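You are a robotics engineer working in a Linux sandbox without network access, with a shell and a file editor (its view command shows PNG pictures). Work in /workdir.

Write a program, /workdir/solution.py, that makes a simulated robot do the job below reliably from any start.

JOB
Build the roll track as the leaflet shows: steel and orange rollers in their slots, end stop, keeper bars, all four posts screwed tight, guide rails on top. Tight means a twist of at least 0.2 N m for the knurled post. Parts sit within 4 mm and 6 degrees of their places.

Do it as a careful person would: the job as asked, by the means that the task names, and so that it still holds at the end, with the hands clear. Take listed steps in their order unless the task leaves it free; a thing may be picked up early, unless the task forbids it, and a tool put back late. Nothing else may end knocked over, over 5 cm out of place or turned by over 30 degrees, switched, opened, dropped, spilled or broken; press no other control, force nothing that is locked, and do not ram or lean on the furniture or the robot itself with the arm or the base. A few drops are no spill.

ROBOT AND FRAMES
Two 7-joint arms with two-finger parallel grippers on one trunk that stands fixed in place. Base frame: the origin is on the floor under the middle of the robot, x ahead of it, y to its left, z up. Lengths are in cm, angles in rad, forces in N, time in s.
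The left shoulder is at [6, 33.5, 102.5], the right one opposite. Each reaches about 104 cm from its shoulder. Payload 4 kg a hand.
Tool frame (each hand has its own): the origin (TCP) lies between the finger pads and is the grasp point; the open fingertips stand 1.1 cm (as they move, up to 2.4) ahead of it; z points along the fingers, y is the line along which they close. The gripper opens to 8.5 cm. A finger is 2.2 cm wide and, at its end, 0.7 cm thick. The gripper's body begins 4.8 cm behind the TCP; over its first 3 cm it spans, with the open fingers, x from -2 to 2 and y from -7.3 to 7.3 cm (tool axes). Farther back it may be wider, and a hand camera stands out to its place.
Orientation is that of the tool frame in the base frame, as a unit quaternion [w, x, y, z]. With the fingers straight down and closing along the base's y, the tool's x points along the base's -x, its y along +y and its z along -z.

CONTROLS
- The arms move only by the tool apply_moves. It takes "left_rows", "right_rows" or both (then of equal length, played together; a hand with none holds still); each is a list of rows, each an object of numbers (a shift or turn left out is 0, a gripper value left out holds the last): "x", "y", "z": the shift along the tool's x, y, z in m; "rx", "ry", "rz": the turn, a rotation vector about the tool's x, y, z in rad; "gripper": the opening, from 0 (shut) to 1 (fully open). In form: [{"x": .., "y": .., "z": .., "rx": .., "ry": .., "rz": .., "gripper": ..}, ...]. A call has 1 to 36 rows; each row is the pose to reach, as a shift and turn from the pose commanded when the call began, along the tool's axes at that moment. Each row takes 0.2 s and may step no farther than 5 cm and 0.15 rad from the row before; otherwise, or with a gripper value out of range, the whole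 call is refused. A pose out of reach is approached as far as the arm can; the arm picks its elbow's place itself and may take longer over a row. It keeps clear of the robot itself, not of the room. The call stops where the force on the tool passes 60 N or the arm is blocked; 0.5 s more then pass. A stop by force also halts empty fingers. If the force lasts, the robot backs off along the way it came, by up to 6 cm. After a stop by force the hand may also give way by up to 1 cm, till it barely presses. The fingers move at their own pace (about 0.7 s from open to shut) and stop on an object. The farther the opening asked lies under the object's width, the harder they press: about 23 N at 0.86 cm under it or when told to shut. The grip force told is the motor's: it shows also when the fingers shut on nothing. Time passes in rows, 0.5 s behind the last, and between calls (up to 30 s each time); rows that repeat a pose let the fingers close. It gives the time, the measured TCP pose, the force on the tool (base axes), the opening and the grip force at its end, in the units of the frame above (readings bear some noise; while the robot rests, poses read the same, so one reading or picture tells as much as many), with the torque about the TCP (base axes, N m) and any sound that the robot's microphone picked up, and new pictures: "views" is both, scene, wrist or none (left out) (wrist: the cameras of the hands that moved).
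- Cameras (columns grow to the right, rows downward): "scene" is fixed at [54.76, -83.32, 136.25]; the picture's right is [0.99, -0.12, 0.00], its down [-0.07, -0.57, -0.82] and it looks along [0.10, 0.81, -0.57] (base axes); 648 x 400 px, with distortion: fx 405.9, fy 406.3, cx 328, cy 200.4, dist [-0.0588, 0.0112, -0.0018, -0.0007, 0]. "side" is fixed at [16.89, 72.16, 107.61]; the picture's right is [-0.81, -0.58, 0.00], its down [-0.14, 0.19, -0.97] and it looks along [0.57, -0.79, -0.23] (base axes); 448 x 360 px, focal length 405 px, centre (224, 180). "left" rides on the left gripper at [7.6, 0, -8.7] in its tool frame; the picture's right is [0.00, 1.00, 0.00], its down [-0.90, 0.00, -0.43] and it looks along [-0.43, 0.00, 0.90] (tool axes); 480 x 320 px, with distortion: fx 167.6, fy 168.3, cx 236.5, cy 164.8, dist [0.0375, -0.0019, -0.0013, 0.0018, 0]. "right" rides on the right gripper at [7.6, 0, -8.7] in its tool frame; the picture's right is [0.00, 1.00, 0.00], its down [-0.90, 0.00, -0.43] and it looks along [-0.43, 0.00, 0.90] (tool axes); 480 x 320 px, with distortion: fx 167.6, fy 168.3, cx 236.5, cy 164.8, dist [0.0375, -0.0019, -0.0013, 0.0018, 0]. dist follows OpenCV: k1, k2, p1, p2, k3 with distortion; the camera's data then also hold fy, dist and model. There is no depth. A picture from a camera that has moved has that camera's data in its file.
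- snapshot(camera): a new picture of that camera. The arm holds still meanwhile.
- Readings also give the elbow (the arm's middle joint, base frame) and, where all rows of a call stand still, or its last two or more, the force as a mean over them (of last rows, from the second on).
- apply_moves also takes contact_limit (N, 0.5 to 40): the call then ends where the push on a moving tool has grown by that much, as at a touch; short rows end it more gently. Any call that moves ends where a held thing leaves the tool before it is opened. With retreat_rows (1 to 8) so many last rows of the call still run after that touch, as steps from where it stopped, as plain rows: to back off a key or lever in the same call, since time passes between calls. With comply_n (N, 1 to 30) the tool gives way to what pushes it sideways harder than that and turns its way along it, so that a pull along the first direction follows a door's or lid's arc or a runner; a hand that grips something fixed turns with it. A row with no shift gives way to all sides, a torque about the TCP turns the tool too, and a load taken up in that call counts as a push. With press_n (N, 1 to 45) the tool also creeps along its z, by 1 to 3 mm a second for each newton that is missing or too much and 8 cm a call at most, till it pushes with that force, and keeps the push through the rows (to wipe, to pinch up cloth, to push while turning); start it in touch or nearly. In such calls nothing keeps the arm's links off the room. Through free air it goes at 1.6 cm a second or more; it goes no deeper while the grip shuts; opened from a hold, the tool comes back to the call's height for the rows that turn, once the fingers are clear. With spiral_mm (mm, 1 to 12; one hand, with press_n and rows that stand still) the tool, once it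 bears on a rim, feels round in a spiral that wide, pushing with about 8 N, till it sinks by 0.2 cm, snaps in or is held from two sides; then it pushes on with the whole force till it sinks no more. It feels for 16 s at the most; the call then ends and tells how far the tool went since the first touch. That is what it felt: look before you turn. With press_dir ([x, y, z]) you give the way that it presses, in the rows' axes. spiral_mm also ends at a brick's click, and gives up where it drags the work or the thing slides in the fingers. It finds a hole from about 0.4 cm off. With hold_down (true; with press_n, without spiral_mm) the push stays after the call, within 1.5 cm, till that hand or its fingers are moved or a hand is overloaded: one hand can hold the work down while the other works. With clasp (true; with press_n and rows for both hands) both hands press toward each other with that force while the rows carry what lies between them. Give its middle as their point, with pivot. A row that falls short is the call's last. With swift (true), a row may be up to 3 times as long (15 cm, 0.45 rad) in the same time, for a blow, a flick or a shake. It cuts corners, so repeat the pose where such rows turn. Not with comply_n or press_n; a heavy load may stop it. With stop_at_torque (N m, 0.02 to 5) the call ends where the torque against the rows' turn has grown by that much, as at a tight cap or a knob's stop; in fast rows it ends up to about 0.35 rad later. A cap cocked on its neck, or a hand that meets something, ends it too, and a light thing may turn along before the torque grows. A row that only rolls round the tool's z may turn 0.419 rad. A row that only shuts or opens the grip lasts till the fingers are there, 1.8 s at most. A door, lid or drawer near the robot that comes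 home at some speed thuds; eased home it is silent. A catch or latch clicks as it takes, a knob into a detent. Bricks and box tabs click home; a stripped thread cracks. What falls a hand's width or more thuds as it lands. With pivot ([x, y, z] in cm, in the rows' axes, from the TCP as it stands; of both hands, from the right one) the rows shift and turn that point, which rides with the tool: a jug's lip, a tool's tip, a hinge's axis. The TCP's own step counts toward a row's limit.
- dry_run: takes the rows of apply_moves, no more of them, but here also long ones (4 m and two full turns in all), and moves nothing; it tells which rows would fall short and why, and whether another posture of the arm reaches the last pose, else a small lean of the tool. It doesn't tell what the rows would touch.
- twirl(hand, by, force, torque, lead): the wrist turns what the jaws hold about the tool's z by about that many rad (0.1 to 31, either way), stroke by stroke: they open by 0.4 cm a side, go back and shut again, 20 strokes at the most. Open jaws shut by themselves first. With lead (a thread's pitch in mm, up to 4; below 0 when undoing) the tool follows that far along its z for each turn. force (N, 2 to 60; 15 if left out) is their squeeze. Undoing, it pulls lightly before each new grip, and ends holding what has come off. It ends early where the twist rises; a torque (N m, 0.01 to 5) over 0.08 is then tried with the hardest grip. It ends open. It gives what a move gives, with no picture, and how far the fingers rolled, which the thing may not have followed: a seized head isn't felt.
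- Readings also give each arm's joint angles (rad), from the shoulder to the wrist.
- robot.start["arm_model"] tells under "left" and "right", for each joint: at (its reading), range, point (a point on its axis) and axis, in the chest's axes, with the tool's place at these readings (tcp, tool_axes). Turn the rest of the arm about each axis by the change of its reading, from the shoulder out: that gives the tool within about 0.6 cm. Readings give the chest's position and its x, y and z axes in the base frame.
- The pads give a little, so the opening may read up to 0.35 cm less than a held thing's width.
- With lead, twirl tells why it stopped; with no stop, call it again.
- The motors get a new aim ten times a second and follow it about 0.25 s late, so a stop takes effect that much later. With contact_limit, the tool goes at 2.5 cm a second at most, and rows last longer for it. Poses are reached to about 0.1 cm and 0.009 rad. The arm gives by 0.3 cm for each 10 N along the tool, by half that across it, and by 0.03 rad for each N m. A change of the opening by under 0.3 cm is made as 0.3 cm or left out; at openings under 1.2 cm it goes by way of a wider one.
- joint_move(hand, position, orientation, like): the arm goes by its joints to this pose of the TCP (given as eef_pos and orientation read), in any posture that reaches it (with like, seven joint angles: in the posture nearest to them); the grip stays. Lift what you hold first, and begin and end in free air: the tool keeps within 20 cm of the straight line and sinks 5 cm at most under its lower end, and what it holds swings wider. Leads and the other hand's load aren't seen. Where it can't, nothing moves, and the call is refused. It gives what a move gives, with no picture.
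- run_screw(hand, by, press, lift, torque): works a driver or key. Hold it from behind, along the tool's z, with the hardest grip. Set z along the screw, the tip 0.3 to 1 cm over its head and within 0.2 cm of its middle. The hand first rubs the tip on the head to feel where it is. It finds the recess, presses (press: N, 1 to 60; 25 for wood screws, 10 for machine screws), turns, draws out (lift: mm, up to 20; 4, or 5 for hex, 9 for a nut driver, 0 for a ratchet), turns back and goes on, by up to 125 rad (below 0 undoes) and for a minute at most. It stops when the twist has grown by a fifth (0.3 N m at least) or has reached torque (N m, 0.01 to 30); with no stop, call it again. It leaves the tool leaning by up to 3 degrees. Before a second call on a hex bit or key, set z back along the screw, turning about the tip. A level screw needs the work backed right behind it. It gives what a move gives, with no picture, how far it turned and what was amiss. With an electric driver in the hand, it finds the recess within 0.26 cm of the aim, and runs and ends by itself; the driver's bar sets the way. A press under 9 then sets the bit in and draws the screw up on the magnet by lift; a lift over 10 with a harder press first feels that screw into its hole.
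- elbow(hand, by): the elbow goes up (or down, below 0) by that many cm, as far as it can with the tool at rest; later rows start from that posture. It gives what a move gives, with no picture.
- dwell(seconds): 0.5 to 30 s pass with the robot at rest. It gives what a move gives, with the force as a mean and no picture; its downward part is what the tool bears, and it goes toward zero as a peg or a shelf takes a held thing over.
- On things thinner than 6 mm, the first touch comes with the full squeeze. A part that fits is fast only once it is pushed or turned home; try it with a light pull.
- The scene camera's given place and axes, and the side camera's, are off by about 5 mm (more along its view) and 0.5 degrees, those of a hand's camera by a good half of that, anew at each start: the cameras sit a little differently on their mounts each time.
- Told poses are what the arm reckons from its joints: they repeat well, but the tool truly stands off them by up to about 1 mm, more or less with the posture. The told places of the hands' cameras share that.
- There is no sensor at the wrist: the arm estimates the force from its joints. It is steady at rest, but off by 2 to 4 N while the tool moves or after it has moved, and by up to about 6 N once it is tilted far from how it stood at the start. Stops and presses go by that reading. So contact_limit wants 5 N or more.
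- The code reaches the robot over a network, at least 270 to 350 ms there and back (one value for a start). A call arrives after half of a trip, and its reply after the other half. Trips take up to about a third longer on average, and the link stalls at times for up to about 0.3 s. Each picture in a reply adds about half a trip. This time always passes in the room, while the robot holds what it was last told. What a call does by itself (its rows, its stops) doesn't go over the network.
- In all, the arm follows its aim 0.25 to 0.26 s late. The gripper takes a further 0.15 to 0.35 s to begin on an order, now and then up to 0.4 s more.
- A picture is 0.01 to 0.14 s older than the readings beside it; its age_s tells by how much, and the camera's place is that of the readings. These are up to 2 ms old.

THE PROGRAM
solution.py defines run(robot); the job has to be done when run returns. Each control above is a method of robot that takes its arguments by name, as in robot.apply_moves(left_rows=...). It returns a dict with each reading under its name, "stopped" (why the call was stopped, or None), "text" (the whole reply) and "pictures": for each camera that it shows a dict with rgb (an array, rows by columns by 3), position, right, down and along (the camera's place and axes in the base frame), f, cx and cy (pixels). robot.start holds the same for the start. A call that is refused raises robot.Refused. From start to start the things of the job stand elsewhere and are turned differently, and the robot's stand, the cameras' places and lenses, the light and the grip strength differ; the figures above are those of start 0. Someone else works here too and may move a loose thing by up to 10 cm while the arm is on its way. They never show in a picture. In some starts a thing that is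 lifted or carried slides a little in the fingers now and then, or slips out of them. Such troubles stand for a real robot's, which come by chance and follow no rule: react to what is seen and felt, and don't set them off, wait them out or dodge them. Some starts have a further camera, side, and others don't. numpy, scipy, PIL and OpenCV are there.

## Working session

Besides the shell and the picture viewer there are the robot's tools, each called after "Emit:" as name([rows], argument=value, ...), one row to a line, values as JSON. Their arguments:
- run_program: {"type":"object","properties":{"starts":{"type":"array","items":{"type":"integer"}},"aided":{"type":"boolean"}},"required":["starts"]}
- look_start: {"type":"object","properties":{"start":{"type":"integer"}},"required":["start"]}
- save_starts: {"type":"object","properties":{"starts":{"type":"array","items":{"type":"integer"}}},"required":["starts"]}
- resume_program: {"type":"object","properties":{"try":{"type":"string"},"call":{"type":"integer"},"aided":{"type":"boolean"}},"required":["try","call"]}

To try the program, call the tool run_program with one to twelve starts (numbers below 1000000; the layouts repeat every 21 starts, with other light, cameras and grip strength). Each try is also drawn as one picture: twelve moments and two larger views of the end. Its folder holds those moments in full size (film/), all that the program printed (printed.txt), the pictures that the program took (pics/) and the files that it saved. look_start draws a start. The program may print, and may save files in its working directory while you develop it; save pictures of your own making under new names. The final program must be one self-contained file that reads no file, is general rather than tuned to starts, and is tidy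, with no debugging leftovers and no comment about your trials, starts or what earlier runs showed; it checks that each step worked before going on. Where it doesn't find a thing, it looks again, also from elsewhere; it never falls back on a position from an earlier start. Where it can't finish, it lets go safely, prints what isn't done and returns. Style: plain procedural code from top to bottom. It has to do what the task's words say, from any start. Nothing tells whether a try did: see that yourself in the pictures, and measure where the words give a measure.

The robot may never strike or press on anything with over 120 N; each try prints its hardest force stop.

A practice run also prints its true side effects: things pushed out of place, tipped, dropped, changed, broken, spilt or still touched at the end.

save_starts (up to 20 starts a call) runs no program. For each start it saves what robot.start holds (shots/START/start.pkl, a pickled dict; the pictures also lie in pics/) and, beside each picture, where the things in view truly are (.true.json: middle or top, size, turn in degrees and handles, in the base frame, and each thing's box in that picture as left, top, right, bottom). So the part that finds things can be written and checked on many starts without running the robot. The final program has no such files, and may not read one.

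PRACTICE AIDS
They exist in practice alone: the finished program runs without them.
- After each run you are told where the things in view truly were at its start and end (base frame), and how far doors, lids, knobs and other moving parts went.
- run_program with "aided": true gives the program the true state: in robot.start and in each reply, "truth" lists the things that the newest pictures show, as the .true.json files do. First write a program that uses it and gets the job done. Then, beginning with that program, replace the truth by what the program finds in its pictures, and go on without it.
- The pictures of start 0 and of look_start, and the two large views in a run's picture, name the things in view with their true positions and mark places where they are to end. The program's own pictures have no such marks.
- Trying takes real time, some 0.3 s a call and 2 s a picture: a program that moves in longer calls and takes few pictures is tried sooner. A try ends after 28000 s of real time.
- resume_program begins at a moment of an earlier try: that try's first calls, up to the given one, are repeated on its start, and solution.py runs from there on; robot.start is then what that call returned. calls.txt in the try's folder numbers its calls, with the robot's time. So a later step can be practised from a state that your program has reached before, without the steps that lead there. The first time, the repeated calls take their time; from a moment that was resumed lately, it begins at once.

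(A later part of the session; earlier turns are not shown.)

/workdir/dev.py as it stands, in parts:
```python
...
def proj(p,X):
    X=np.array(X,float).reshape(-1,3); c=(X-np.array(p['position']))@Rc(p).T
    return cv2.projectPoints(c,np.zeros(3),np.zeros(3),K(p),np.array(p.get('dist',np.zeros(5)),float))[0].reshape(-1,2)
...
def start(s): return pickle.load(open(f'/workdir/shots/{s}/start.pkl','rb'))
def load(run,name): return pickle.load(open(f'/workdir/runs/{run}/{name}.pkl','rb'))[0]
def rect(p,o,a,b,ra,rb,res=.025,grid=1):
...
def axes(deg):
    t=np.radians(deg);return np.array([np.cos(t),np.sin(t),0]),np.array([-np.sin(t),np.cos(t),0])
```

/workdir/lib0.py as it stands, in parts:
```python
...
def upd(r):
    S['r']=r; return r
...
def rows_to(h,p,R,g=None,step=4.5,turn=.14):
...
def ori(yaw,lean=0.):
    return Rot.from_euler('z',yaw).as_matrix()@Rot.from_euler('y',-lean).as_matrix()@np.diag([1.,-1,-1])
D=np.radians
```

```bash
cd /workdir; cut -c1-150 runs/006_start0/printed.txt | head -60; grep -E "^real|^[01]" runs/006_start0/printed.txt
```

```text
/workdir/runs/006_start0 True
go left [ 50  38 100] -> [50.03, 37.99, 100.0] [-0.001, -0.707, 0.708, 0.0] None F [0.2, -0.7, 0.2] w 8.53 t 3.1
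go right [ 50 -35 100] -> [49.97, -34.96, 99.96] [0.0, 0.71, 0.705, -0.001] None F [-1.3, 0.7, 1.7] w 8.53 t 6.3
go right [68. -4. 90.] -> [67.84, -3.92, 90.04] [-0.001, 0.706, 0.708, 0.001] None F [-1.8, -0.8, 1.5] w 8.53 t 9.0
arr [-0.16  0.08  0.04] [ 2.8 -0.   2.8] [-1.8, -0.8, 1.5] 9.0
dwell [-0.15  0.04  0.08] [ 2.8 -2.8  2.8] [-1.8, -0.7, 1.3] 10.6
dwell [-0.15  0.04  0.07] [ 2.8 -2.8  2.8] [-1.9, -0.7, 1.3] 12.1
corr [-0.03  0.02  0.08] [ 2.8 -2.8  2.8] [-1.8, -0.4, 0.8] 13.1
corr [-0.02  0.02 -0.08] [-2.8  8.5  2.8] [-1.6, 0.1, 0.6] 14.2
corr [-0.01 -0.03  0.1 ] [-5.7 -2.8 -7.1] [-1.5, 0.4, -0.4] 15.3
corr [ 0.08 -0.03 -0.03] [ 4.2 -1.4  2.8] [-1.9, 0.6, -0.2] 16.3
corr [ 0.01  0.1  -0.02] [ 4.2 -4.2  2.8] [-1.5, -0.3, -0.2] 17.3
y+.03 [ 0.01  0.08 -0.02] [ 4.2 -1.4  2.8] [-1.5, -0.4, -0.3] 18.4
y+.03 [ 0.01  0.08 -0.03] [ 4.2 -1.4  2.8] [-1.5, -0.3, -0.3] 19.4
y+.03 [ 0.08  0.04 -0.01] [ 4.2 -1.4  2.8] [-2.3, 0.2, -0.4] 20.4
y+.03 [ 0.08  0.06 -0.01] [ 4.2 -1.4  2.8] [-2.2, 0.3, -0.2] 21.5
y-.06 [ 0.01  0.08 -0.06] [ 4.2 -1.4  2.8] [-1.6, 0.4, -0.3] 22.5
y-.06 [ 0.    0.07 -0.02] [ 4.2 -1.4  2.8] [-1.2, 0.5, -0.2] 23.5
down2 [-0.07  0.02 -0.04] [ 4.2 -1.4  2.8] [0.0, 1.0, 2.1] 26.3
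up2 [-0.07  0.01 -0.03] [0.  2.8 2.8] [-0.5, 1.2, 1.8] 27.5
down2c [ 0.    0.02 -0.06] [-1.4  1.4  2.8] [-0.6, 0.7, 2.2] 29.1
go right [55. -4. 90.] -> [54.92, -4.03, 90.04] [-0.001, 0.709, 0.705, 0.001] None F [-0.5, 0.3, 0.0] w 8.53 t 30.8
arr [-0.08 -0.03  0.04] [ 2.8 -0.  -5.7] [-0.5, 0.3, 0.0] 30.8
dwell [-0.04 -0.01  0.  ] [ 1.4  1.4 -2.8] [-0.8, 0.2, -0.3] 32.3
dwell [-0.03 -0.01  0.01] [ 1.4  1.4 -2.8] [-0.8, 0.2, -0.3] 33.8
corr [-0.02  0.09  0.04] [ 1.4  1.4 -2.8] [-0.4, -0.3, -0.5] 34.8
corr [ 0.   -0.1  -0.01] [-0.  -5.7  2.8] [-1.0, 0.8, -0.2] 35.8
corr [ 0.03  0.06 -0.03] [1.4 1.4 5.7] [-1.2, -0.1, 0.0] 36.9
corr [ 0.02  0.04 -0.06] [ 1.4  1.4 -5.7] [-1.2, -0.1, 0.3] 37.9
corr [-0.08  0.03 -0.04] [-2.8  2.8  2.8] [-0.7, 0.6, 0.7] 39.1
y+.03 [ 0.03 -0.04  0.03] [-4.2  1.4  0. ] [-0.6, 0.8, 0.9] 40.1
y+.03 [ 0.01 -0.02  0.06] [-4.2  1.4  0. ] [-0.6, 0.5, 0.8] 41.1
y+.03 [ 0.1  -0.04  0.03] [-4.2  1.4  0. ] [-1.1, 0.7, 0.8] 42.1
y+.03 [ 0.11 -0.04  0.03] [-4.2  1.4  0. ] [-1.1, 0.7, 0.8] 43.2
y-.06 [ 0.01 -0.01  0.06] [-4.2  1.4  0. ] [-0.5, 0.5, 0.9] 44.2
y-.06 [ 0.01 -0.02  0.07] [-4.2  1.4  0. ] [-0.5, 0.5, 0.7] 45.2
down2 [ 0.02 -0.05  0.04] [-4.2  1.4  0. ] [-0.2, 0.7, 2.7] 48.0
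up2 [ 0.01 -0.04  0.07] [-1.4  1.4  0. ] [-1.1, -0.1, 0.0] 49.0
down2c [-0.01 -0.08  0.03] [-4.2  1.4  0. ] [-0.3, 0.5, 2.3] 50.7
go right [69. -8. 88.] -> [68.98, -7.98, 88.01] [0.0, 0.706, 0.708, -0.001] None F [-0.8, 0.5, 1.3] w 8.53 t 52.5
arr [-0.02  0.02  0.01] [-1.4  1.4  2.8] [-0.8, 0.5, 1.3] 52.5
dwell [-0.01  0.01  0.06] [-1.4 -1.4  2.8] [-1.1, 0.8, 1.2] 54.0
dwell [-0.01  0.01  0.05] [-1.4 -1.4  2.8] [-1.0, 0.7, 1.1] 55.5
corr [-0.01  0.01  0.05] [-1.4 -1.4  2.8] [-1.1, 0.7, 1.2] 56.5
corr [-0.03 -0.01 -0.06] [ 7.1 -1.4 -7.1] [-0.4, 1.0, 1.8] 57.5
corr [ 0.01  0.08 -0.01] [-2.8  0.   2.8] [-0.4, 0.5, 1.9] 58.6
corr [ 0.01 -0.06  0.  ] [-1.4 -1.4  2.8] [-0.1, 0.9, 2.2] 59.6
corr [0.   0.06 0.01] [-1.4 -1.4  2.8] [-0.1, 0.5, 2.5] 60.6
y+.03 [0.01 0.05 0.  ] [-1.4 -1.4  2.8] [-0.1, 0.4, 2.5] 61.6
y+.03 [0.12 0.05 0.06] [ 0.   5.7 -5.7] [-1.1, 1.2, 3.2] 62.6
y+.03 [0.11 0.05 0.06] [-1.4  4.2 -2.8] [-0.5, 0.9, 2.6] 63.6
y+.03 [0.11 0.04 0.05] [-1.4  4.2 -2.8] [-0.5, 0.9, 2.6] 64.6
y-.06 [0.11 0.04 0.05] [-1.4  4.2 -2.8] [-0.5, 0.9, 2.6] 65.7
y-.06 [-0.01  0.04  0.04] [-1.4  4.2 -2.8] [-0.4, 0.9, 2.4] 66.7
down2 [-0.01  0.    0.03] [-1.4  4.2 -2.8] [-0.9, 1.9, 2.3] 69.6
up2 [-0.06  0.07  0.05] [-1.4  4.2 -2.8] [0.2, 1.5, 0.3] 70.7
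down2c [-0.01  0.01 -0.03] [-1.4  4.2 -2.8] [-1.1, 1.4, 1.6] 72.3
real 83.41968321800232
go right [ 62 -52  90] -> [61.99, -52.05, 90.01] [-0.004, 1.0, 0.0, 0.003] None F [-0.4, 1.2, 1.4] w 8.53 t 75.5
go right [ 62 -52  90] -> [61.99, -51.96, 89.96] [0.002, 1.0, 0.001, -0.003] None F [-0.8, 0.0, 1.4] w 8.53 t 76.5
real 83.41968321800232
1 8.53
0.65 5.53
0.42 3.6
0.3 2.52
0.19 1.6
0.0 0.0
real 26.716514110565186
```

```bash
cd /workdir; python3 -c "
from dev import *
from scipy.spatial.transform import Rotation as Rot
r='006_start0'
ims=[]
for i in range(6):
    im=load(r,f'g{i}')['rgb'][160:,:,::-1];im=cv2.resize((255*(im/255.)**.6).astype('u1'),None,fx=1.5,fy=1.5,interpolation=cv2.INTER_CUBIC)
    for u in range(0,480,40): im[::4,int(u*1.5)]=(0,0,255);cv2.putText(im,str(u),(int(u*1.5),10),0,.35,(0,0,255))
    for v in range(180,320,20): im[int((v-160)*1.5),::4]=(0,0,255);cv2.putText(im,str(v),(0,int((v-160)*1.5)),0,.35,(0,0,255))
    ims.append(im)
A=np.vstack([np.hstack(ims[i:i+2]) for i in (0,2,4)])
ims=[]
for i in range(3):
    s=pickle.load(open(f'runs/{r}/r{i}.pkl','rb'));q=s['right_orientation'];R=Rot.from_quat(q[1:]+q[:1]).as_matrix()
    ims.append(rect(load(r,f's{i}'),s['right_eef_pos'],R[:,1] if i<2 else R[:,0],-R[:,2],(-12,12),(-4,20),.05,grid=2))
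cv2.imwrite('pics/a.png',np.vstack([A,np.hstack(ims)]))
"
```

```text
(no output)
```

View /workdir/pics/a.png

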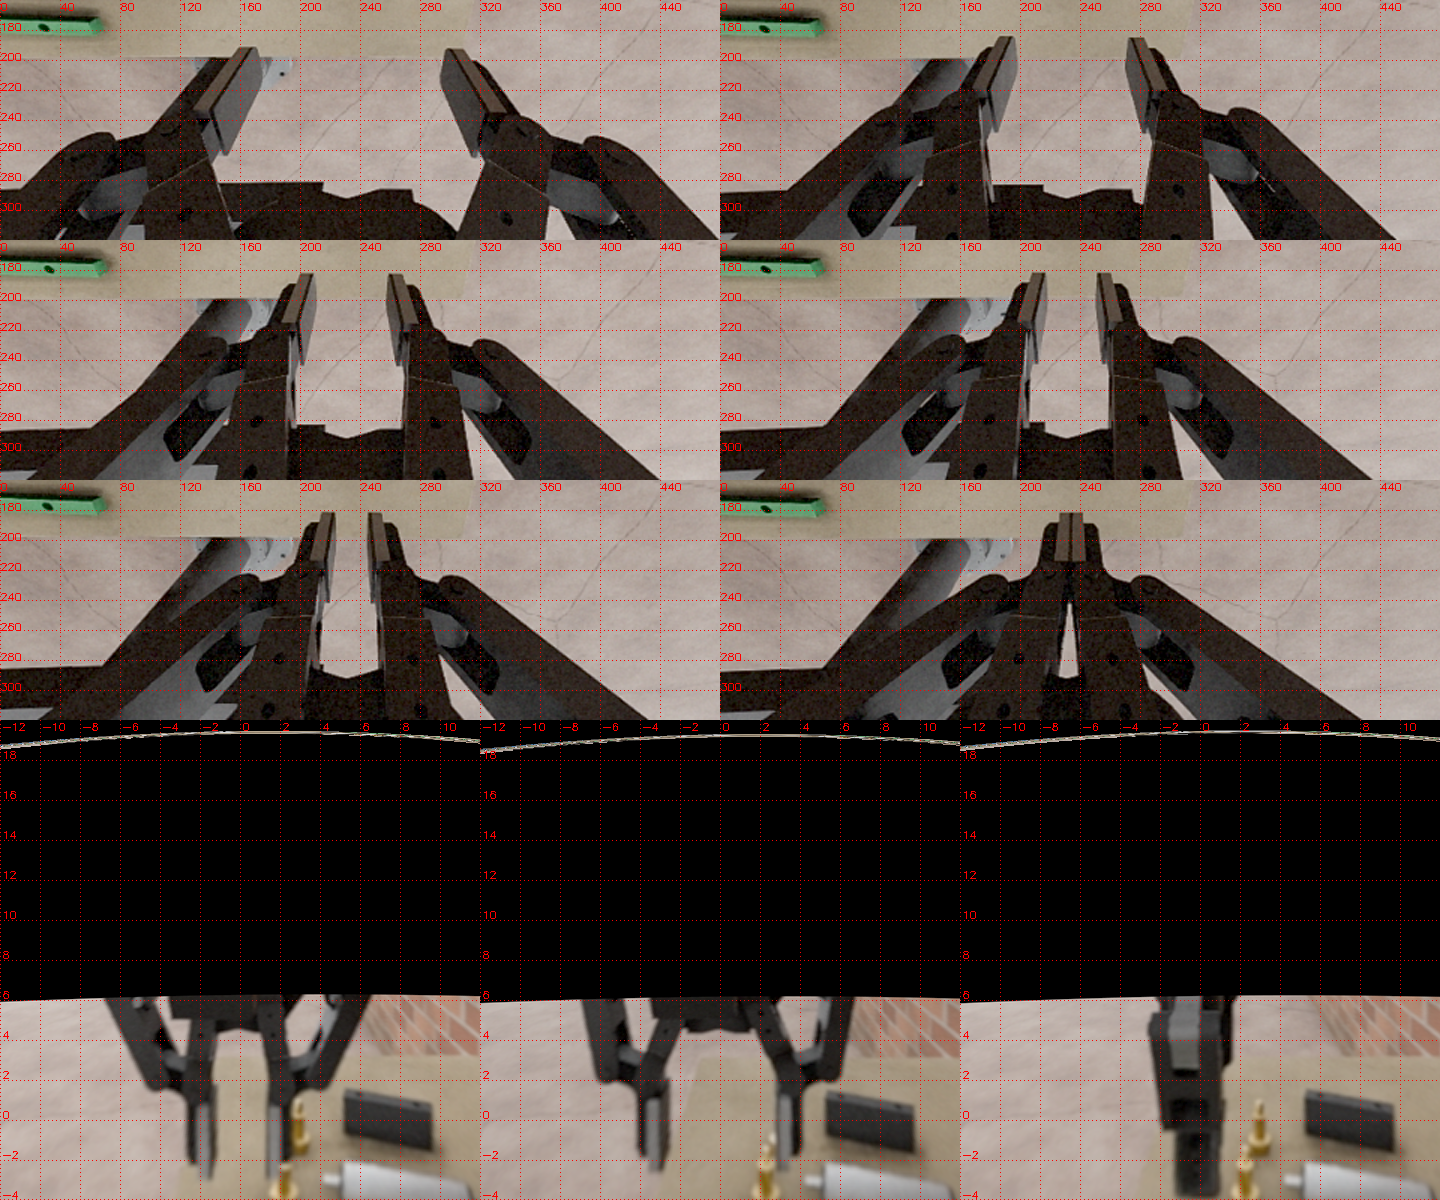

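```bash
cd /workdir; cat lib0.py > solution.py; cat >> solution.py <<'E'
import time
def run(robot):
    upd(robot.start);t0=time.time();print('begin',t0%1000)
    out=[]
    for p,yaw,lean in [((60,24,100),150,0),((66,22,97),180,0),((66,22,95),90,10),((60,22,97),0,18),((54,46,102),0,15)][1:]:
        rows={}
        for h,s in(('left',1),('right',-1)):
            rows[h]=(np.array(p)*[1,s,1],ori(D(-s*yaw),D(lean)))
        n=max(len(rows_to(h,*rows[h])) for h in rows)
        kw={}
        for h in rows:
            last=rows_to(h,*rows[h])[-1]
            kw[h+'_rows']=[{k:v*min(1,(i+1)/n) for k,v in last.items()} for i in range(n+1)]
        r=upd(robot.apply_moves(views='wrist',**kw));out.append(r)
        print(r['clock'],r['stopped'],[(r[h+'_eef_pos'],r[h+'_joint angles']) for h in rows],[l for l in r['text'].split('\n') if 'reach' in l],list(r))
    pickle.dump(out,open('survey.pkl','wb'));print('end',time.time()%1000)
E
```

```text
(no output)
```

Emit:
run_program(starts=[3,8,11,14,17,18], aided=true)

```text
start 3: the program ran to its end; ended at 13 s after 4 calls; force stops 0; side effects: none; picture: runs/007_start3/film.png
truly, at the start (base frame, cm): track frame middle [78.2, 0.1, 77.3], turned -89.0 degrees; steel roller middle [73.1, 21.4, 76.4], turned -98.0 degrees; steel roller middle [76.9, -30.0, 76.4], turned -92.0 degrees; rubber brake roller middle [75.0, 35.2, 76.4], turned -98.0 degrees; steel roller middle [77.0, -23.0, 76.4], turned -92.0 degrees; rubber brake roller middle [74.0, 28.3, 76.4], turned -98.0 degrees; end stop middle [66.4, -40.0, 76.5], turned -117.0 degrees; keeper bar middle [61.2, 12.7, 74.4], turned -96.0 degrees; guide rail middle [54.2, 13.0, 74.6], turned -93.0 degrees; keeper bar middle [61.0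, -14.5, 74.4], turned -90.0 degrees; guide rail middle [56.4, -14.2, 74.6], turned -93.0 degrees; knurled post middle [55.3, 30.7, 77.0], turned -108.0 degrees; knurled post middle [65.6, -23.5, 77.0], turned -92.0 degrees; knurled post middle [59.9, 33.4, 77.0], turned -77.0 degrees; knurled post middle [64.8, -30.6, 77.0], turned -115.0 degrees; short roller rack middle [77.0, -26.4, 74.5], turned -92.0 degrees
truly, at the end (base frame, cm): track frame middle [78.2, 0.1, 77.3], turned -89.0 degrees; steel roller middle [73.1, 21.4, 76.4], turned -98.0 degrees; steel roller middle [76.9, -30.0, 76.4], turned -92.0 degrees; rubber brake roller middle [75.0, 35.2, 76.4], turned -98.0 degrees; steel roller middle [77.0, -23.0, 76.4], turned -92.0 degrees; rubber brake roller middle [74.0, 28.3, 76.4], turned -98.0 degrees; end stop middle [66.4, -40.0, 76.5], turned -117.0 degrees; keeper bar middle [61.2, 12.7, 74.4], turned -96.0 degrees; guide rail middle [54.2, 13.0, 74.6], turned -93.0 degrees; keeper bar middle [61.0, -14.5, 74.4], turned -90.0 degrees; guide rail middle [56.4, -14.2, 74.6], turned -93.0 degrees; knurled post middle [55.3, 30.7, 77.0], turned -108.0 degrees; knurled post middle [65.6, -23.5, 77.0], turned -92.0 degrees; knurled post middle [59.9, 33.4, 77.0], turned -77.0 degrees; knurled post middle [64.8, -30.6, 77.0], turned -115.0 degrees; long roller rack middle [74.1, 28.4, 74.5], turned -98.0 degrees
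.789]), ([65.95, -21.97, 96.95], [-0.159, 0.963, -1.011, 0.895, 0.77, 1.587, 2.576])] [] ['stopped', 'text', 'clock', 'left_eef_pos', 'left_orientation', 'left_ft_force', 'left_ft_torque', 'left_width', 'left_grasp_force', 'left_joint angles', 'left_elbow', 'right_eef_pos', 'right_orientation', 'right_ft_force', 'right_ft_torque', 'right_width', 'right_grasp_force', 'right_joint angles', 'right_elbow', "left joints allow a turn about the tool's z of", "right joints allow a turn about the tool's z of", 'chest position', 'chest axes', 'truth', 'pictures']
6.1 None [([66.01, 22.0, 95.02], [0.003, 0.792, -0.197, 1.007, -0.037, 1.328, 1.436]), ([66.1, -22.1, 95.12], [-0.22, 0.902, -0.796, 0.99, 0.442, 1.382, 1.169])] [] ['stopped', 'text', 'clock', 'left_eef_pos', 'left_orientation', 'left_ft_force', 'left_ft_torque', 'left_width', 'left_grasp_force', 'left_joint angles', 'left_elbow', 'right_eef_pos', 'right_orientation', 'right_ft_force', 'right_ft_torque', 'right_width', 'right_grasp_force', 'right_joint angles', 'right_elbow', "left joints allow a turn about the tool's z of", "right joints allow a turn about the tool's z of", 'chest position', 'chest axes', 'truth', 'pictures']
9.9 None [([60.01, 22.06, 97.02], [0.449, 0.436, 0.305, 1.62, -0.098, 0.789, -0.127]), ([59.97, -21.98, 96.96], [0.003, 0.466, -0.349, 1.592, 0.33, 0.834, -0.482])] [] ['stopped', 'text', 'clock', 'left_eef_pos', 'left_orientation', 'left_ft_force', 'left_ft_torque', 'left_width', 'left_grasp_force', 'left_joint angles', 'left_elbow', 'right_eef_pos', 'right_orientation', 'right_ft_force', 'right_ft_torque', 'right_width', 'right_grasp_force', 'right_joint angles', 'right_elbow', "left joints allow a turn about the tool's z of", "right joints allow a turn about the tool's z of", 'chest position', 'chest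 axes', 'truth', 'pictures']
12.5 None [([53.97, 46.01, 101.99], [-0.082, 0.304, 0.319, 1.627, -0.229, 0.991, 0.48]), ([53.86, -45.99, 101.93], [-0.637, 0.332, -0.428, 1.614, 0.08, 0.965, 0.211])] [] ['stopped', 'text', 'clock', 'left_eef_pos', 'left_orientation', 'left_ft_force', 'left_ft_torque', 'left_width', 'left_grasp_force', 'left_joint angles', 'left_elbow', 'right_eef_pos', 'right_orientation', 'right_ft_force', 'right_ft_torque', 'right_width', 'right_grasp_force', 'right_joint angles', 'right_elbow', "left joints allow a turn about the tool's z of", "right joints allow a turn about the tool's z of", 'chest position', 'chest axes', 'truth', 'pictures']
end 355.01842617988586

start 8: the program ran to its end; ended at 9 s after 4 calls; force stops 0; side effects: none; picture: runs/007_start8/film.png
truly, at the start (base frame, cm): track frame middle [73.3, 1.1, 77.3], turned -95.0 degrees; steel roller middle [73.6, 24.5, 76.4], turned -110.0 degrees; steel roller middle [71.9, -26.9, 76.4], turned -95.0 degrees; rubber brake roller middle [78.3, 37.7, 76.4], turned -110.0 degrees; steel roller middle [72.5, -20.0, 76.4], turned -95.0 degrees; rubber brake roller middle [75.9, 31.1, 76.4], turned -110.0 degrees; end stop middle [75.9, -36.3, 76.5], turned -111.0 degrees; keeper bar middle [60.6, 15.7, 74.4], turned -88.0 degrees; guide rail middle [54.0, 14.9, 74.6], turned -91.0 degrees; keeper bar middle [59.7, -12.1, 74.4], turned -91.0 degrees; guide rail middle [54.2, -14.3, 74.6], turned -88.0 degrees; knurled post middle [54.9, 35.0, 77.0], turned -76.0 degrees; knurled post middle [58.2, -35.1, 77.0], turned -71.0 degrees; knurled post middle [63.4, 32.1, 77.0], turned -104.0 degrees; knurled post middle [66.2, -35.5, 77.0], turned -94.0 degrees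; short roller rack middle [72.2, -23.3, 74.5], turned -95.0 degrees
truly, at the end (base frame, cm): track frame middle [73.3, 1.1, 77.3], turned -95.0 degrees; steel roller middle [73.6, 24.5, 76.4], turned -110.0 degrees; steel roller middle [71.9, -26.9, 76.4], turned -95.0 degrees; rubber brake roller middle [78.3, 37.7, 76.4], turned -110.0 degrees; steel roller middle [72.5, -20.0, 76.4], turned -95.0 degrees; rubber brake roller middle [75.9, 31.1, 76.4], turned -110.0 degrees; end stop middle [75.9, -36.3, 76.5], turned -111.0 degrees; keeper bar middle [60.6, 15.7, 74.4], turned -88.0 degrees; guide rail middle [54.0, 14.9, 74.6], turned -91.0 degrees; keeper bar middle [59.7, -12.1, 74.4], turned -91.0 degrees; guide rail middle [54.2, -14.3, 74.6], turned -88.0 degrees; knurled post middle [54.9, 35.0, 77.0], turned -76.0 degrees; knurled post middle [58.2, -35.1, 77.0], turned -71.0 degrees; knurled post middle [63.4, 32.1, 77.0], turned -104.0 degrees; knurled post middle [66.2, -35.5, 77.0], turned -94.0 degrees; short roller rack middle [72.2, -23.3, 74.5], turned -95.0 degrees
36, 2.049, -3.061]), ([66.01, -22.0, 96.48], [-0.171, 0.981, -1.014, 0.876, 0.737, 1.59, 2.21])] ['left hand out of reach, approached as far as the arm can: row 3 (row 3: joint 6, 7 at its end (1 is at the shoulder); short by 0.2 cm and 0.07 rad)'] ['stopped', 'text', 'clock', 'left_eef_pos', 'left_orientation', 'left_ft_force', 'left_ft_torque', 'left_width', 'left_grasp_force', 'left_joint angles', 'left_elbow', 'left hand out of reach, approached as far as the arm can', 'right_eef_pos', 'right_orientation', 'right_ft_force', 'right_ft_torque', 'right_width', 'right_grasp_force', 'right_joint angles', 'right_elbow', "left joints allow a turn about the tool's z of", "right joints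 allow a turn about the tool's z of", 'chest position', 'chest axes', 'truth', 'pictures']
7.6 None [([65.8, 22.08, 96.54], [0.593, 1.267, 1.909, 0.944, -1.534, 2.049, -3.06]), ([65.73, -22.01, 96.57], [-0.192, 0.963, -1.002, 0.908, 0.703, 1.557, 2.087])] ['left hand out of reach, approached as far as the arm can: row 1 (row 1: joint 6, 7 at its end (1 is at the shoulder); short by 0.2 cm and 0.122 rad)'] ['stopped', 'text', 'clock', 'left_eef_pos', 'left_orientation', 'left_ft_force', 'left_ft_torque', 'left_width', 'left_grasp_force', 'left_joint angles', 'left_elbow', 'left hand out of reach, approached as far as the arm can', 'right_eef_pos', 'right_orientation', 'right_ft_force', 'right_ft_torque', 'right_width', 'right_grasp_force', 'right_joint angles', 'right_elbow', "left joints allow a turn about the tool's z of", "right joints allow a turn about the tool's z of", 'chest position', 'chest axes', 'truth', 'pictures']
9.0 None [([65.62, 22.23, 96.56], [0.599, 1.267, 1.909, 0.969, -1.532, 2.046, -3.058]), ([65.1, -23.1, 96.81], [-0.236, 0.937, -0.995, 0.96, 0.667, 1.522, 1.977])] ['left hand out of reach, approached as far as the arm can: row 1 (row 1: joint 6, 7 at its end (1 is at the shoulder); short by 1.1 cm and 0.122 rad)'] ['stopped', 'text', 'clock', 'left_eef_pos', 'left_orientation', 'left_ft_force', 'left_ft_torque', 'left_width', 'left_grasp_force', 'left_joint angles', 'left_elbow', 'left hand out of reach, approached as far as the arm can', 'right_eef_pos', 'right_orientation', 'right_ft_force', 'right_ft_torque', 'right_width', 'right_grasp_force', 'right_joint angles', 'right_elbow', "left joints allow a turn about the tool's z of", "right joints allow a turn about the tool's z of", 'chest position', 'chest axes', 'truth', 'pictures']
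end 353.00396037101746

start 11: the program ran to its end; ended at 13 s after 4 calls; force stops 0; side effects: none; picture: runs/007_start11/film.png
truly, at the start (base frame, cm): track frame middle [72.6, -2.3, 77.3], turned -93.0 degrees; steel roller middle [77.4, 23.0, 76.4], turned -96.0 degrees; steel roller middle [76.6, -31.4, 76.4], turned -95.0 degrees; rubber brake roller middle [78.8, 36.9, 76.4], turned -96.0 degrees; steel roller middle [77.2, -24.4, 76.4], turned -95.0 degrees; rubber brake roller middle [78.1, 30.0, 76.4], turned -96.0 degrees; end stop middle [75.6, -41.6, 76.5], turned -85.0 degrees; keeper bar middle [61.0, 14.5, 74.4], turned -90.0 degrees; guide rail middle [54.8, 13.3, 74.6], turned -95.0 degrees; keeper bar middle [61.0, -14.5, 74.4], turned -90.0 degrees; guide rail middle [57.2, -16.1, 74.6], turned -91.0 degrees; knurled post middle [58.2, 35.9, 77.0], turned -111.0 degrees; knurled post middle [64.8, -23.9, 77.0], turned -90.0 degrees; knurled post middle [66.5, 32.4, 77.0], turned -95.0 degrees; knurled post middle [56.7, -33.6, 77.0], turned -124.0 degrees; short roller rack middle [76.9, -27.8, 74.5], turned -95.0 degrees
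truly, at the end (base frame, cm): track frame middle [72.6, -2.3, 77.3], turned -93.0 degrees; steel roller middle [77.4, 23.0, 76.4], turned -96.0 degrees; steel roller middle [76.6, -31.4, 76.4], turned -95.0 degrees; rubber brake roller middle [78.8, 36.9, 76.4], turned -96.0 degrees; steel roller middle [77.2, -24.4, 76.4], turned -95.0 degrees; rubber brake roller middle [78.1, 30.0, 76.4], turned -96.0 degrees; end stop middle [75.6, -41.6, 76.5], turned -85.0 degrees; keeper bar middle [61.0, 14.5, 74.4], turned -90.0 degrees; guide rail middle [54.8, 13.3, 74.6], turned -95.0 degrees; keeper bar middle [61.0, -14.5, 74.4], turned -90.0 degrees; guide rail middle [57.2, -16.1, 74.6], turned -91.0 degrees; knurled post middle [58.2, 35.9, 77.0], turned -111.0 degrees; knurled post middle [64.8, -23.9, 77.0], turned -90.0 degrees; knurled post middle [66.5, 32.4, 77.0], turned -95.0 degrees; knurled post middle [56.7, -33.6, 77.0], turned -124.0 degrees; long roller rack middle [78.1, 30.1, 74.5], turned -96.0 degrees
791]), ([65.99, -22.0, 96.96], [-0.145, 0.944, -0.948, 0.899, 0.721, 1.567, 2.601])] [] ['stopped', 'text', 'clock', 'left_eef_pos', 'left_orientation', 'left_ft_force', 'left_ft_torque', 'left_width', 'left_grasp_force', 'left_joint angles', 'left_elbow', 'right_eef_pos', 'right_orientation', 'right_ft_force', 'right_ft_torque', 'right_width', 'right_grasp_force', 'right_joint angles', 'right_elbow', "left joints allow a turn about the tool's z of", "right joints allow a turn about the tool's z of", 'chest position', 'chest axes', 'truth', 'pictures']
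6.0 None [([66.0, 21.96, 94.97], [0.01, 0.796, -0.188, 1.0, -0.038, 1.335, 1.445]), ([65.99, -22.04, 95.07], [-0.195, 0.885, -0.721, 0.986, 0.374, 1.374, 1.196])] [] ['stopped', 'text', 'clock', 'left_eef_pos', 'left_orientation', 'left_ft_force', 'left_ft_torque', 'left_width', 'left_grasp_force', 'left_joint angles', 'left_elbow', 'right_eef_pos', 'right_orientation', 'right_ft_force', 'right_ft_torque', 'right_width', 'right_grasp_force', 'right_joint angles', 'right_elbow', "left joints allow a turn about the tool's z of", "right joints allow a turn about the tool's z of", 'chest position', 'chest axes', 'truth', 'pictures']
9.7 None [([59.98, 21.94, 97.04], [0.456, 0.438, 0.311, 1.616, -0.096, 0.794, -0.138]), ([60.01, -22.01, 96.97], [0.058, 0.452, -0.267, 1.6, 0.278, 0.813, -0.436])] [] ['stopped', 'text', 'clock', 'left_eef_pos', 'left_orientation', 'left_ft_force', 'left_ft_torque', 'left_width', 'left_grasp_force', 'left_joint angles', 'left_elbow', 'right_eef_pos', 'right_orientation', 'right_ft_force', 'right_ft_torque', 'right_width', 'right_grasp_force', 'right_joint angles', 'right_elbow', "left joints allow a turn about the tool's z of", "right joints allow a turn about the tool's z of", 'chest position', 'chest axes', 'truth', 'pictures']
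12.3 None [([53.98, 46.04, 101.97], [-0.082, 0.304, 0.318, 1.63, -0.227, 0.986, 0.476]), ([53.91, -45.99, 101.95], [-0.525, 0.316, -0.283, 1.616, 0.024, 0.965, 0.25])] [] ['stopped', 'text', 'clock', 'left_eef_pos', 'left_orientation', 'left_ft_force', 'left_ft_torque', 'left_width', 'left_grasp_force', 'left_joint angles', 'left_elbow', 'right_eef_pos', 'right_orientation', 'right_ft_force', 'right_ft_torque', 'right_width', 'right_grasp_force', 'right_joint angles', 'right_elbow', "left joints allow a turn about the tool's z of", "right joints allow a turn about the tool's z of", 'chest position', 'chest axes', 'truth', 'pictures']
end 393.28600120544434

start 14: the program ran to its end; ended at 8 s after 4 calls; force stops 0; side effects: none; picture: runs/007_start14/film.png
truly, at the start (base frame, cm): track frame middle [74.1, 0.0, 77.3], turned -97.0 degrees; steel roller middle [78.5, 22.9, 76.4], turned -75.0 degrees; steel roller middle [74.7, -28.7, 76.4], turned -101.0 degrees; rubber brake roller middle [75.0, 36.5, 76.4], turned -75.0 degrees; steel roller middle [76.0, -21.9, 76.4], turned -101.0 degrees; rubber brake roller middle [76.7, 29.7, 76.4], turned -75.0 degrees; end stop middle [75.4, -36.6, 76.5], turned -85.0 degrees; keeper bar middle [60.5, 15.1, 74.4], turned -89.0 degrees; guide rail middle [56.6, 15.6, 74.6], turned -91.0 degrees; keeper bar middle [61.6, -17.8, 74.4], turned -91.0 degrees; guide rail middle [55.9, -17.3, 74.6], turned -95.0 degrees; knurled post middle [57.9, 36.7, 77.0], turned -81.0 degrees; knurled post middle [55.6, -35.6, 77.0], turned -112.0 degrees; knurled post middle [65.8, 19.5, 77.0], turned -106.0 degrees; knurled post middle [62.8, -35.9, 77.0], turned -56.0 degrees; short roller rack middle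 [75.4, -25.2, 74.5], turned -101.0 degrees
truly, at the end (base frame, cm): track frame middle [74.1, 0.0, 77.3], turned -97.0 degrees; steel roller middle [78.5, 22.9, 76.4], turned -75.0 degrees; steel roller middle [74.7, -28.7, 76.4], turned -101.0 degrees; rubber brake roller middle [75.0, 36.5, 76.4], turned -75.0 degrees; steel roller middle [76.0, -21.9, 76.4], turned -101.0 degrees; rubber brake roller middle [76.7, 29.7, 76.4], turned -75.0 degrees; end stop middle [75.4, -36.6, 76.5], turned -85.0 degrees; keeper bar middle [60.5, 15.1, 74.4], turned -89.0 degrees; guide rail middle [56.6, 15.6, 74.6], turned -91.0 degrees; keeper bar middle [61.6, -17.8, 74.4], turned -91.0 degrees; guide rail middle [55.9, -17.3, 74.6], turned -95.0 degrees; knurled post middle [57.9, 36.7, 77.0], turned -81.0 degrees; knurled post middle [55.6, -35.6, 77.0], turned -112.0 degrees; knurled post middle [65.8, 19.5, 77.0], turned -106.0 degrees; knurled post middle [62.8, -35.9, 77.0], turned -56.0 degrees; short roller rack middle [75.4, -25.2, 74.5], turned -101.0 degrees
, 2.396]), ([65.85, -22.11, 96.5], [0.592, 1.267, 1.908, 0.944, -1.536, 2.047, -3.061])] ['right hand out of reach, approached as far as the arm can: row 3 (row 3: joint 6, 7 at its end (1 is at the shoulder); short by 0.2 cm and 0.07 rad)'] ['stopped', 'text', 'clock', 'left_eef_pos', 'left_orientation', 'left_ft_force', 'left_ft_torque', 'left_width', 'left_grasp_force', 'left_joint angles', 'left_elbow', 'right_eef_pos', 'right_orientation', 'right_ft_force', 'right_ft_torque', 'right_width', 'right_grasp_force', 'right_joint angles', 'right_elbow', 'right hand out of reach, approached as far as the arm can', "left joints allow a turn about the tool's z of", "right joints allow a turn about the tool's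 z of", 'chest position', 'chest axes', 'truth', 'pictures']
6.5 None [([65.75, 22.01, 96.56], [-0.045, 0.845, -0.501, 0.909, 0.309, 1.463, 2.285]), ([65.76, -22.16, 96.51], [0.593, 1.267, 1.908, 0.949, -1.534, 2.049, -3.056])] ['right hand out of reach, approached as far as the arm can: row 1 (row 1: joint 6, 7 at its end (1 is at the shoulder); short by 0.2 cm and 0.122 rad)'] ['stopped', 'text', 'clock', 'left_eef_pos', 'left_orientation', 'left_ft_force', 'left_ft_torque', 'left_width', 'left_grasp_force', 'left_joint angles', 'left_elbow', 'right_eef_pos', 'right_orientation', 'right_ft_force', 'right_ft_torque', 'right_width', 'right_grasp_force', 'right_joint angles', 'right_elbow', 'right hand out of reach, approached as far as the arm can', "left joints allow a turn about the tool's z of", "right joints allow a turn about the tool's z of", 'chest position', 'chest axes', 'truth', 'pictures']
7.9 None [([65.22, 23.1, 96.79], [-0.077, 0.808, -0.487, 0.97, 0.276, 1.417, 2.185]), ([65.64, -22.35, 96.53], [0.595, 1.267, 1.908, 0.96, -1.529, 2.047, -3.065])] ['right hand out of reach, approached as far as the arm can: row 1 (row 1: joint 6, 7 at its end (1 is at the shoulder); short by 1.1 cm and 0.122 rad)'] ['stopped', 'text', 'clock', 'left_eef_pos', 'left_orientation', 'left_ft_force', 'left_ft_torque', 'left_width', 'left_grasp_force', 'left_joint angles', 'left_elbow', 'right_eef_pos', 'right_orientation', 'right_ft_force', 'right_ft_torque', 'right_width', 'right_grasp_force', 'right_joint angles', 'right_elbow', 'right hand out of reach, approached as far as the arm can', "left joints allow a turn about the tool's z of", "right joints allow a turn about the tool's z of", 'chest position', 'chest axes', 'truth', 'pictures']
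end 389.67594480514526

start 17: the program ran to its end; ended at 11 s after 4 calls; force stops 0; side effects: none; picture: runs/007_start17/film.png
truly, at the start (base frame, cm): track frame middle [75.9, 0.9, 77.3], turned -76.0 degrees; steel roller middle [72.8, 24.3, 76.4], turned -103.0 degrees; steel roller middle [78.1, -29.4, 76.4], turned -76.0 degrees; rubber brake roller middle [75.9, 37.9, 76.4], turned -103.0 degrees; steel roller middle [76.4, -22.6, 76.4], turned -76.0 degrees; rubber brake roller middle [74.4, 31.1, 76.4], turned -103.0 degrees; end stop middle [70.8, -41.6, 76.5], turned -104.0 degrees; keeper bar middle [61.4, 15.8, 74.4], turned -91.0 degrees; guide rail middle [54.9, 14.3, 74.6], turned -87.0 degrees; keeper bar middle [60.5, -14.4, 74.4], turned -94.0 degrees; guide rail middle [53.8, -17.6, 74.6], turned -91.0 degrees; knurled post middle [63.2, 38.9, 77.0], turned -117.0 degrees; knurled post middle [57.0, -35.0, 77.0], turned -76.0 degrees; knurled post middle [61.7, 31.4, 77.0], turned -91.0 degrees; knurled post middle [64.6, -32.7, 77.0], turned -88.0 degrees; short roller rack middle [77.2, -25.8, 74.5], turned -76.0 degrees
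truly, at the end (base frame, cm): track frame middle [75.9, 0.9, 77.3], turned -76.0 degrees; steel roller middle [72.8, 24.3, 76.4], turned -103.0 degrees; steel roller middle [78.1, -29.4, 76.4], turned -76.0 degrees; rubber brake roller middle [75.9, 37.9, 76.4], turned -103.0 degrees; steel roller middle [76.4, -22.6, 76.4], turned -76.0 degrees; rubber brake roller middle [74.4, 31.1, 76.4], turned -103.0 degrees; end stop middle [70.8, -41.6, 76.5], turned -104.0 degrees; keeper bar middle [61.4, 15.8, 74.4], turned -91.0 degrees; guide rail middle [54.9, 14.3, 74.6], turned -87.0 degrees; keeper bar middle [60.5, -14.4, 74.4], turned -94.0 degrees; guide rail middle [53.8, -17.6, 74.6], turned -91.0 degrees; knurled post middle [63.2, 38.9, 77.0], turned -117.0 degrees; knurled post middle [57.0, -35.0, 77.0], turned -76.0 degrees; knurled post middle [61.7, 31.4, 77.0], turned -91.0 degrees; knurled post middle [64.6, -32.7, 77.0], turned -88.0 degrees; long roller rack middle [74.4, 31.2, 74.5], turned -103.0 degrees
.047, -3.063]), ([65.96, -22.04, 96.5], [-0.164, 0.977, -0.988, 0.864, 0.712, 1.593, 2.227])] ['left hand out of reach, approached as far as the arm can: row 3 (row 3: joint 6, 7 at its end (1 is at the shoulder); short by 0.2 cm and 0.07 rad)'] ['stopped', 'text', 'clock', 'left_eef_pos', 'left_orientation', 'left_ft_force', 'left_ft_torque', 'left_width', 'left_grasp_force', 'left_joint angles', 'left_elbow', 'left hand out of reach, approached as far as the arm can', 'right_eef_pos', 'right_orientation', 'right_ft_force', 'right_ft_torque', 'right_width', 'right_grasp_force', 'right_joint angles', 'right_elbow', "left joints allow a turn about the tool's z of", "right joints allow a turn about the tool's z of", 'chest position', 'chest axes', 'truth',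 'pictures']
8.8 None [([65.81, 22.16, 96.55], [0.593, 1.267, 1.908, 0.946, -1.531, 2.047, -3.065]), ([65.65, -22.03, 96.5], [-0.187, 0.955, -0.976, 0.909, 0.681, 1.55, 2.094])] ['left hand out of reach, approached as far as the arm can: row 1 (row 1: joint 6, 7 at its end (1 is at the shoulder); short by 0.2 cm and 0.122 rad)'] ['stopped', 'text', 'clock', 'left_eef_pos', 'left_orientation', 'left_ft_force', 'left_ft_torque', 'left_width', 'left_grasp_force', 'left_joint angles', 'left_elbow', 'left hand out of reach, approached as far as the arm can', 'right_eef_pos', 'right_orientation', 'right_ft_force', 'right_ft_torque', 'right_width', 'right_grasp_force', 'right_joint angles', 'right_elbow', "left joints allow a turn about the tool's z of", "right joints allow a turn about the tool's z of", 'chest position', 'chest axes', 'truth', 'pictures']
10.1 None [([65.65, 22.35, 96.52], [0.595, 1.265, 1.906, 0.963, -1.529, 2.046, -3.06]), ([65.14, -23.08, 96.75], [-0.237, 0.934, -0.995, 0.969, 0.668, 1.513, 1.976])] ['left hand out of reach, approached as far as the arm can: row 1 (row 1: joint 6, 7 at its end (1 is at the shoulder); short by 1.1 cm and 0.122 rad)'] ['stopped', 'text', 'clock', 'left_eef_pos', 'left_orientation', 'left_ft_force', 'left_ft_torque', 'left_width', 'left_grasp_force', 'left_joint angles', 'left_elbow', 'left hand out of reach, approached as far as the arm can', 'right_eef_pos', 'right_orientation', 'right_ft_force', 'right_ft_torque', 'right_width', 'right_grasp_force', 'right_joint angles', 'right_elbow', "left joints allow a turn about the tool's z of", "right joints allow a turn about the tool's z of", 'chest position', 'chest axes', 'truth', 'pictures']
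end 356.46335458755493

start 18: the program ran to its end; ended at 13 s after 4 calls; force stops 0; side effects: none; picture: runs/007_start18/film.png
truly, at the start (base frame, cm): track frame middle [73.0, -0.9, 77.3], turned -92.0 degrees; steel roller middle [71.4, 23.0, 76.4], turned -126.0 degrees; steel roller middle [78.2, -30.0, 76.4], turned -81.0 degrees; rubber brake roller middle [79.6, 34.4, 76.4], turned -126.0 degrees; steel roller middle [77.0, -23.1, 76.4], turned -81.0 degrees; rubber brake roller middle [75.5, 28.7, 76.4], turned -126.0 degrees; end stop middle [62.4, -40.8, 76.5], turned -126.0 degrees; keeper bar middle [60.6, 14.6, 74.4], turned -89.0 degrees; guide rail middle [55.7, 13.4, 74.6], turned -89.0 degrees; keeper bar middle [60.3, -13.3, 74.4], turned -88.0 degrees; guide rail middle [55.1, -15.3, 74.6], turned -94.0 degrees; knurled post middle [56.3, 31.3, 77.0], turned -67.0 degrees; knurled post middle [54.1, -32.0, 77.0], turned -85.0 degrees; knurled post middle [63.1, 33.5, 77.0], turned -100.0 degrees; knurled post middle [63.7, -30.5, 77.0], turned -81.0 degrees
truly, at the end (base frame, cm): track frame middle [73.0, -0.9, 77.3], turned -92.0 degrees; steel roller middle [71.4, 23.0, 76.4], turned -126.0 degrees; steel roller middle [78.2, -30.0, 76.4], turned -81.0 degrees; rubber brake roller middle [79.6, 34.4, 76.4], turned -126.0 degrees; steel roller middle [77.0, -23.1, 76.4], turned -81.0 degrees; rubber brake roller middle [75.5, 28.7, 76.4], turned -126.0 degrees; end stop middle [62.4, -40.8, 76.5], turned -126.0 degrees; keeper bar middle [60.6, 14.6, 74.4], turned -89.0 degrees; guide rail middle [55.7, 13.4, 74.6], turned -89.0 degrees; keeper bar middle [60.3, -13.3, 74.4], turned -88.0 degrees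; guide rail middle [55.1, -15.3, 74.6], turned -94.0 degrees; knurled post middle [56.3, 31.3, 77.0], turned -67.0 degrees; knurled post middle [54.1, -32.0, 77.0], turned -85.0 degrees; knurled post middle [63.1, 33.5, 77.0], turned -100.0 degrees; knurled post middle [63.7, -30.5, 77.0], turned -81.0 degrees; long roller rack middle [75.6, 28.8, 74.5], turned -126.0 degrees
2.822]), ([65.94, -22.09, 96.95], [-0.164, 0.965, -1.025, 0.901, 0.778, 1.587, 2.573])] [] ['stopped', 'text', 'clock', 'left_eef_pos', 'left_orientation', 'left_ft_force', 'left_ft_torque', 'left_width', 'left_grasp_force', 'left_joint angles', 'left_elbow', 'right_eef_pos', 'right_orientation', 'right_ft_force', 'right_ft_torque', 'right_width', 'right_grasp_force', 'right_joint angles', 'right_elbow', "left joints allow a turn about the tool's z of", "right joints allow a turn about the tool's z of", 'chest position', 'chest axes', 'truth', 'pictures']
6.0 None [([65.99, 22.01, 95.02], [0.056, 0.782, -0.08, 1.012, -0.122, 1.33, 1.489]), ([66.0, -21.98, 95.11], [-0.222, 0.904, -0.808, 0.99, 0.45, 1.384, 1.162])] [] ['stopped', 'text', 'clock', 'left_eef_pos', 'left_orientation', 'left_ft_force', 'left_ft_torque', 'left_width', 'left_grasp_force', 'left_joint angles', 'left_elbow', 'right_eef_pos', 'right_orientation', 'right_ft_force', 'right_ft_torque', 'right_width', 'right_grasp_force', 'right_joint angles', 'right_elbow', "left joints allow a turn about the tool's z of", "right joints allow a turn about the tool's z of", 'chest position', 'chest axes', 'truth', 'pictures']
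9.7 None [([59.99, 21.98, 96.98], [0.511, 0.445, 0.391, 1.62, -0.145, 0.796, -0.096]), ([59.99, -21.96, 97.01], [0.002, 0.464, -0.356, 1.595, 0.337, 0.829, -0.494])] [] ['stopped', 'text', 'clock', 'left_eef_pos', 'left_orientation', 'left_ft_force', 'left_ft_torque', 'left_width', 'left_grasp_force', 'left_joint angles', 'left_elbow', 'right_eef_pos', 'right_orientation', 'right_ft_force', 'right_ft_torque', 'right_width', 'right_grasp_force', 'right_joint angles', 'right_elbow', "left joints allow a turn about the tool's z of", "right joints allow a turn about the tool's z of", 'chest position', 'chest axes', 'truth', 'pictures']
12.3 None [([54.0, 46.07, 101.94], [0.0, 0.314, 0.435, 1.627, -0.278, 1.005, 0.525]), ([54.1, -45.98, 102.04], [-0.623, 0.335, -0.421, 1.604, 0.091, 0.974, 0.201])] [] ['stopped', 'text', 'clock', 'left_eef_pos', 'left_orientation', 'left_ft_force', 'left_ft_torque', 'left_width', 'left_grasp_force', 'left_joint angles', 'left_elbow', 'right_eef_pos', 'right_orientation', 'right_ft_force', 'right_ft_torque', 'right_width', 'right_grasp_force', 'right_joint angles', 'right_elbow', "left joints allow a turn about the tool's z of", "right joints allow a turn about the tool's z of", 'chest position', 'chest axes', 'truth', 'pictures']
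end 355.08872747421265
```

```bash
cd /workdir; grep -E "^begin|^end" runs/*/printed.txt
```

```text
runs/007_start11/printed.txt:begin 375.56712555885315
runs/007_start11/printed.txt:end 393.28600120544434
runs/007_start14/printed.txt:begin 375.95906805992126
runs/007_start14/printed.txt:end 389.67594480514526
runs/007_start17/printed.txt:begin 339.96443271636963
runs/007_start17/printed.txt:end 356.46335458755493
runs/007_start18/printed.txt:begin 335.9339783191681
runs/007_start18/printed.txt:end 355.08872747421265
runs/007_start3/printed.txt:begin 335.9240913391113
runs/007_start3/printed.txt:end 355.01842617988586
runs/007_start8/printed.txt:begin 335.9603822231293
runs/007_start8/printed.txt:end 353.00396037101746
```

```bash
cd /workdir; cat > col.py <<'E'
from dev import *
import glob
from matplotlib import use; use('Agg')
import matplotlib.pyplot as plt
D={}
def feats(rgb):
    I=cv2.GaussianBlur(rgb.astype('f4'),(0,0),.8)+8
    L=np.log(I); return np.dstack([L[...,0]-L[...,1],L[...,2]-L[...,1],np.log(I.max(2))])
sets=[]
for s in (3,8,11,14,17,18):
    for r in pickle.load(open(f'runs/007_start{s}/survey.pkl','rb')):
        sets+=[(p,r['truth']) for p in r['pictures'].values()]
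for s in range(21):
    S=start(s)
    for c in('left','right'): sets.append((S['pictures'][c],json.load(open(f'shots/{s}/pics/000_{c}.true.json'))['things']))
tabs=[]
for p,T in sets:
    if isinstance(T,dict):T=T['things']
    F=feats(p['rgb'])
    def samp(X):
        uv=np.round(proj(p,X)).astype(int);u=np.abs(uv[:,0]-237)
        ok=(uv[:,0]>2)&(uv[:,0]<477)&(uv[:,1]>2)&((uv[:,1]<185)|((u<45)&(uv[:,1]<270)))&((X-p['position'])@p['along']>8)
        return F[uv[ok,1],uv[ok,0]]
    g=np.array([(x,y,74) for x in np.arange(52,85,1.) for y in np.arange(-58,58,1.)]);t=samp(g)
    if len(t)<50: continue
    tab=np.median(t,0);tabs.append(tab)
    D.setdefault('table',[]).append(samp(g[(np.abs(g[:,1])>48)][::6])-tab)
    D.setdefault('floor',[]).append(samp(np.array([(x,y,74) for x in (44,46,48) for y in np.arange(-58,58,6.)]))-tab)
    for t in T:
        c=np.array(t['centre']);u,v=axes(t['yaw']);n=t['name'];z=np.array([0,0,1.])
        if 'roller' in n and 'rack' not in n: X=[c+a*v+b*u+z*.5 for a in np.linspace(-4,4,7) for b in(-.8,0,.8)]
        elif 'bar' in n or 'rail' in n: X=[c+a*u+z*t['size'][2]/2 for a in (-11,-10,-6,-4,-2,0,2,4,6,10,11)]
        elif 'stop' in n: X=[c+a*v+z*b for a in(-2,0,2) for b in(-1,0,1,2)]
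        elif 'post' in n: X=[c+z*b for b in(-2,-1.5,-1,0,.5,1)]
        elif 'frame' in n:
            X=[c+a*u+b*v+z*1.2 for a in(-14,-4,1,12,14) for b in(-7.1,7.1)]
            D.setdefault('yellow',[]).append(samp(np.array([c+13.9*u+b*v-z*.3 for b in(-2,-1,0,1,2)]))-tab)
        elif 'short' in n: X=[c+a*v for a in(-3,0,3)]
        else: continue
        D.setdefault(n,[]).append(samp(np.array(X))-tab)
fig,ax=plt.subplots(1,3,figsize=(18,7))
for (n,v),c in zip(D.items(),plt.cm.tab20(np.arange(20)[[0,2,4,6,8,10,12,14,16,18,1,3]])):
    v=np.vstack(v)
    ax[0].scatter(v[:,0],v[:,1],s=3,label=n,color=c);ax[1].scatter(v[:,0],v[:,1],s=3,color=c);ax[2].scatter(v[:,1],v[:,2],s=3,color=c)
ax[0].legend(markerscale=4);ax[1].set_xlim(-.3,.3);ax[1].set_ylim(-.3,.5)
for a in ax:a.grid()
plt.tight_layout();plt.savefig('pics/a.png',dpi=85)
print(np.percentile(tabs,[0,5,50,95,100],axis=0).round(2))
E
python3 col.py
```

```text
Traceback (most recent call last):
  File "/workdir/col.py", line 3, in <module>
    from matplotlib import use; use('Agg')
    ^^^^^^^^^^^^^^^^^^^^^^^^^^
ModuleNotFoundError: No module named 'matplotlib'
```

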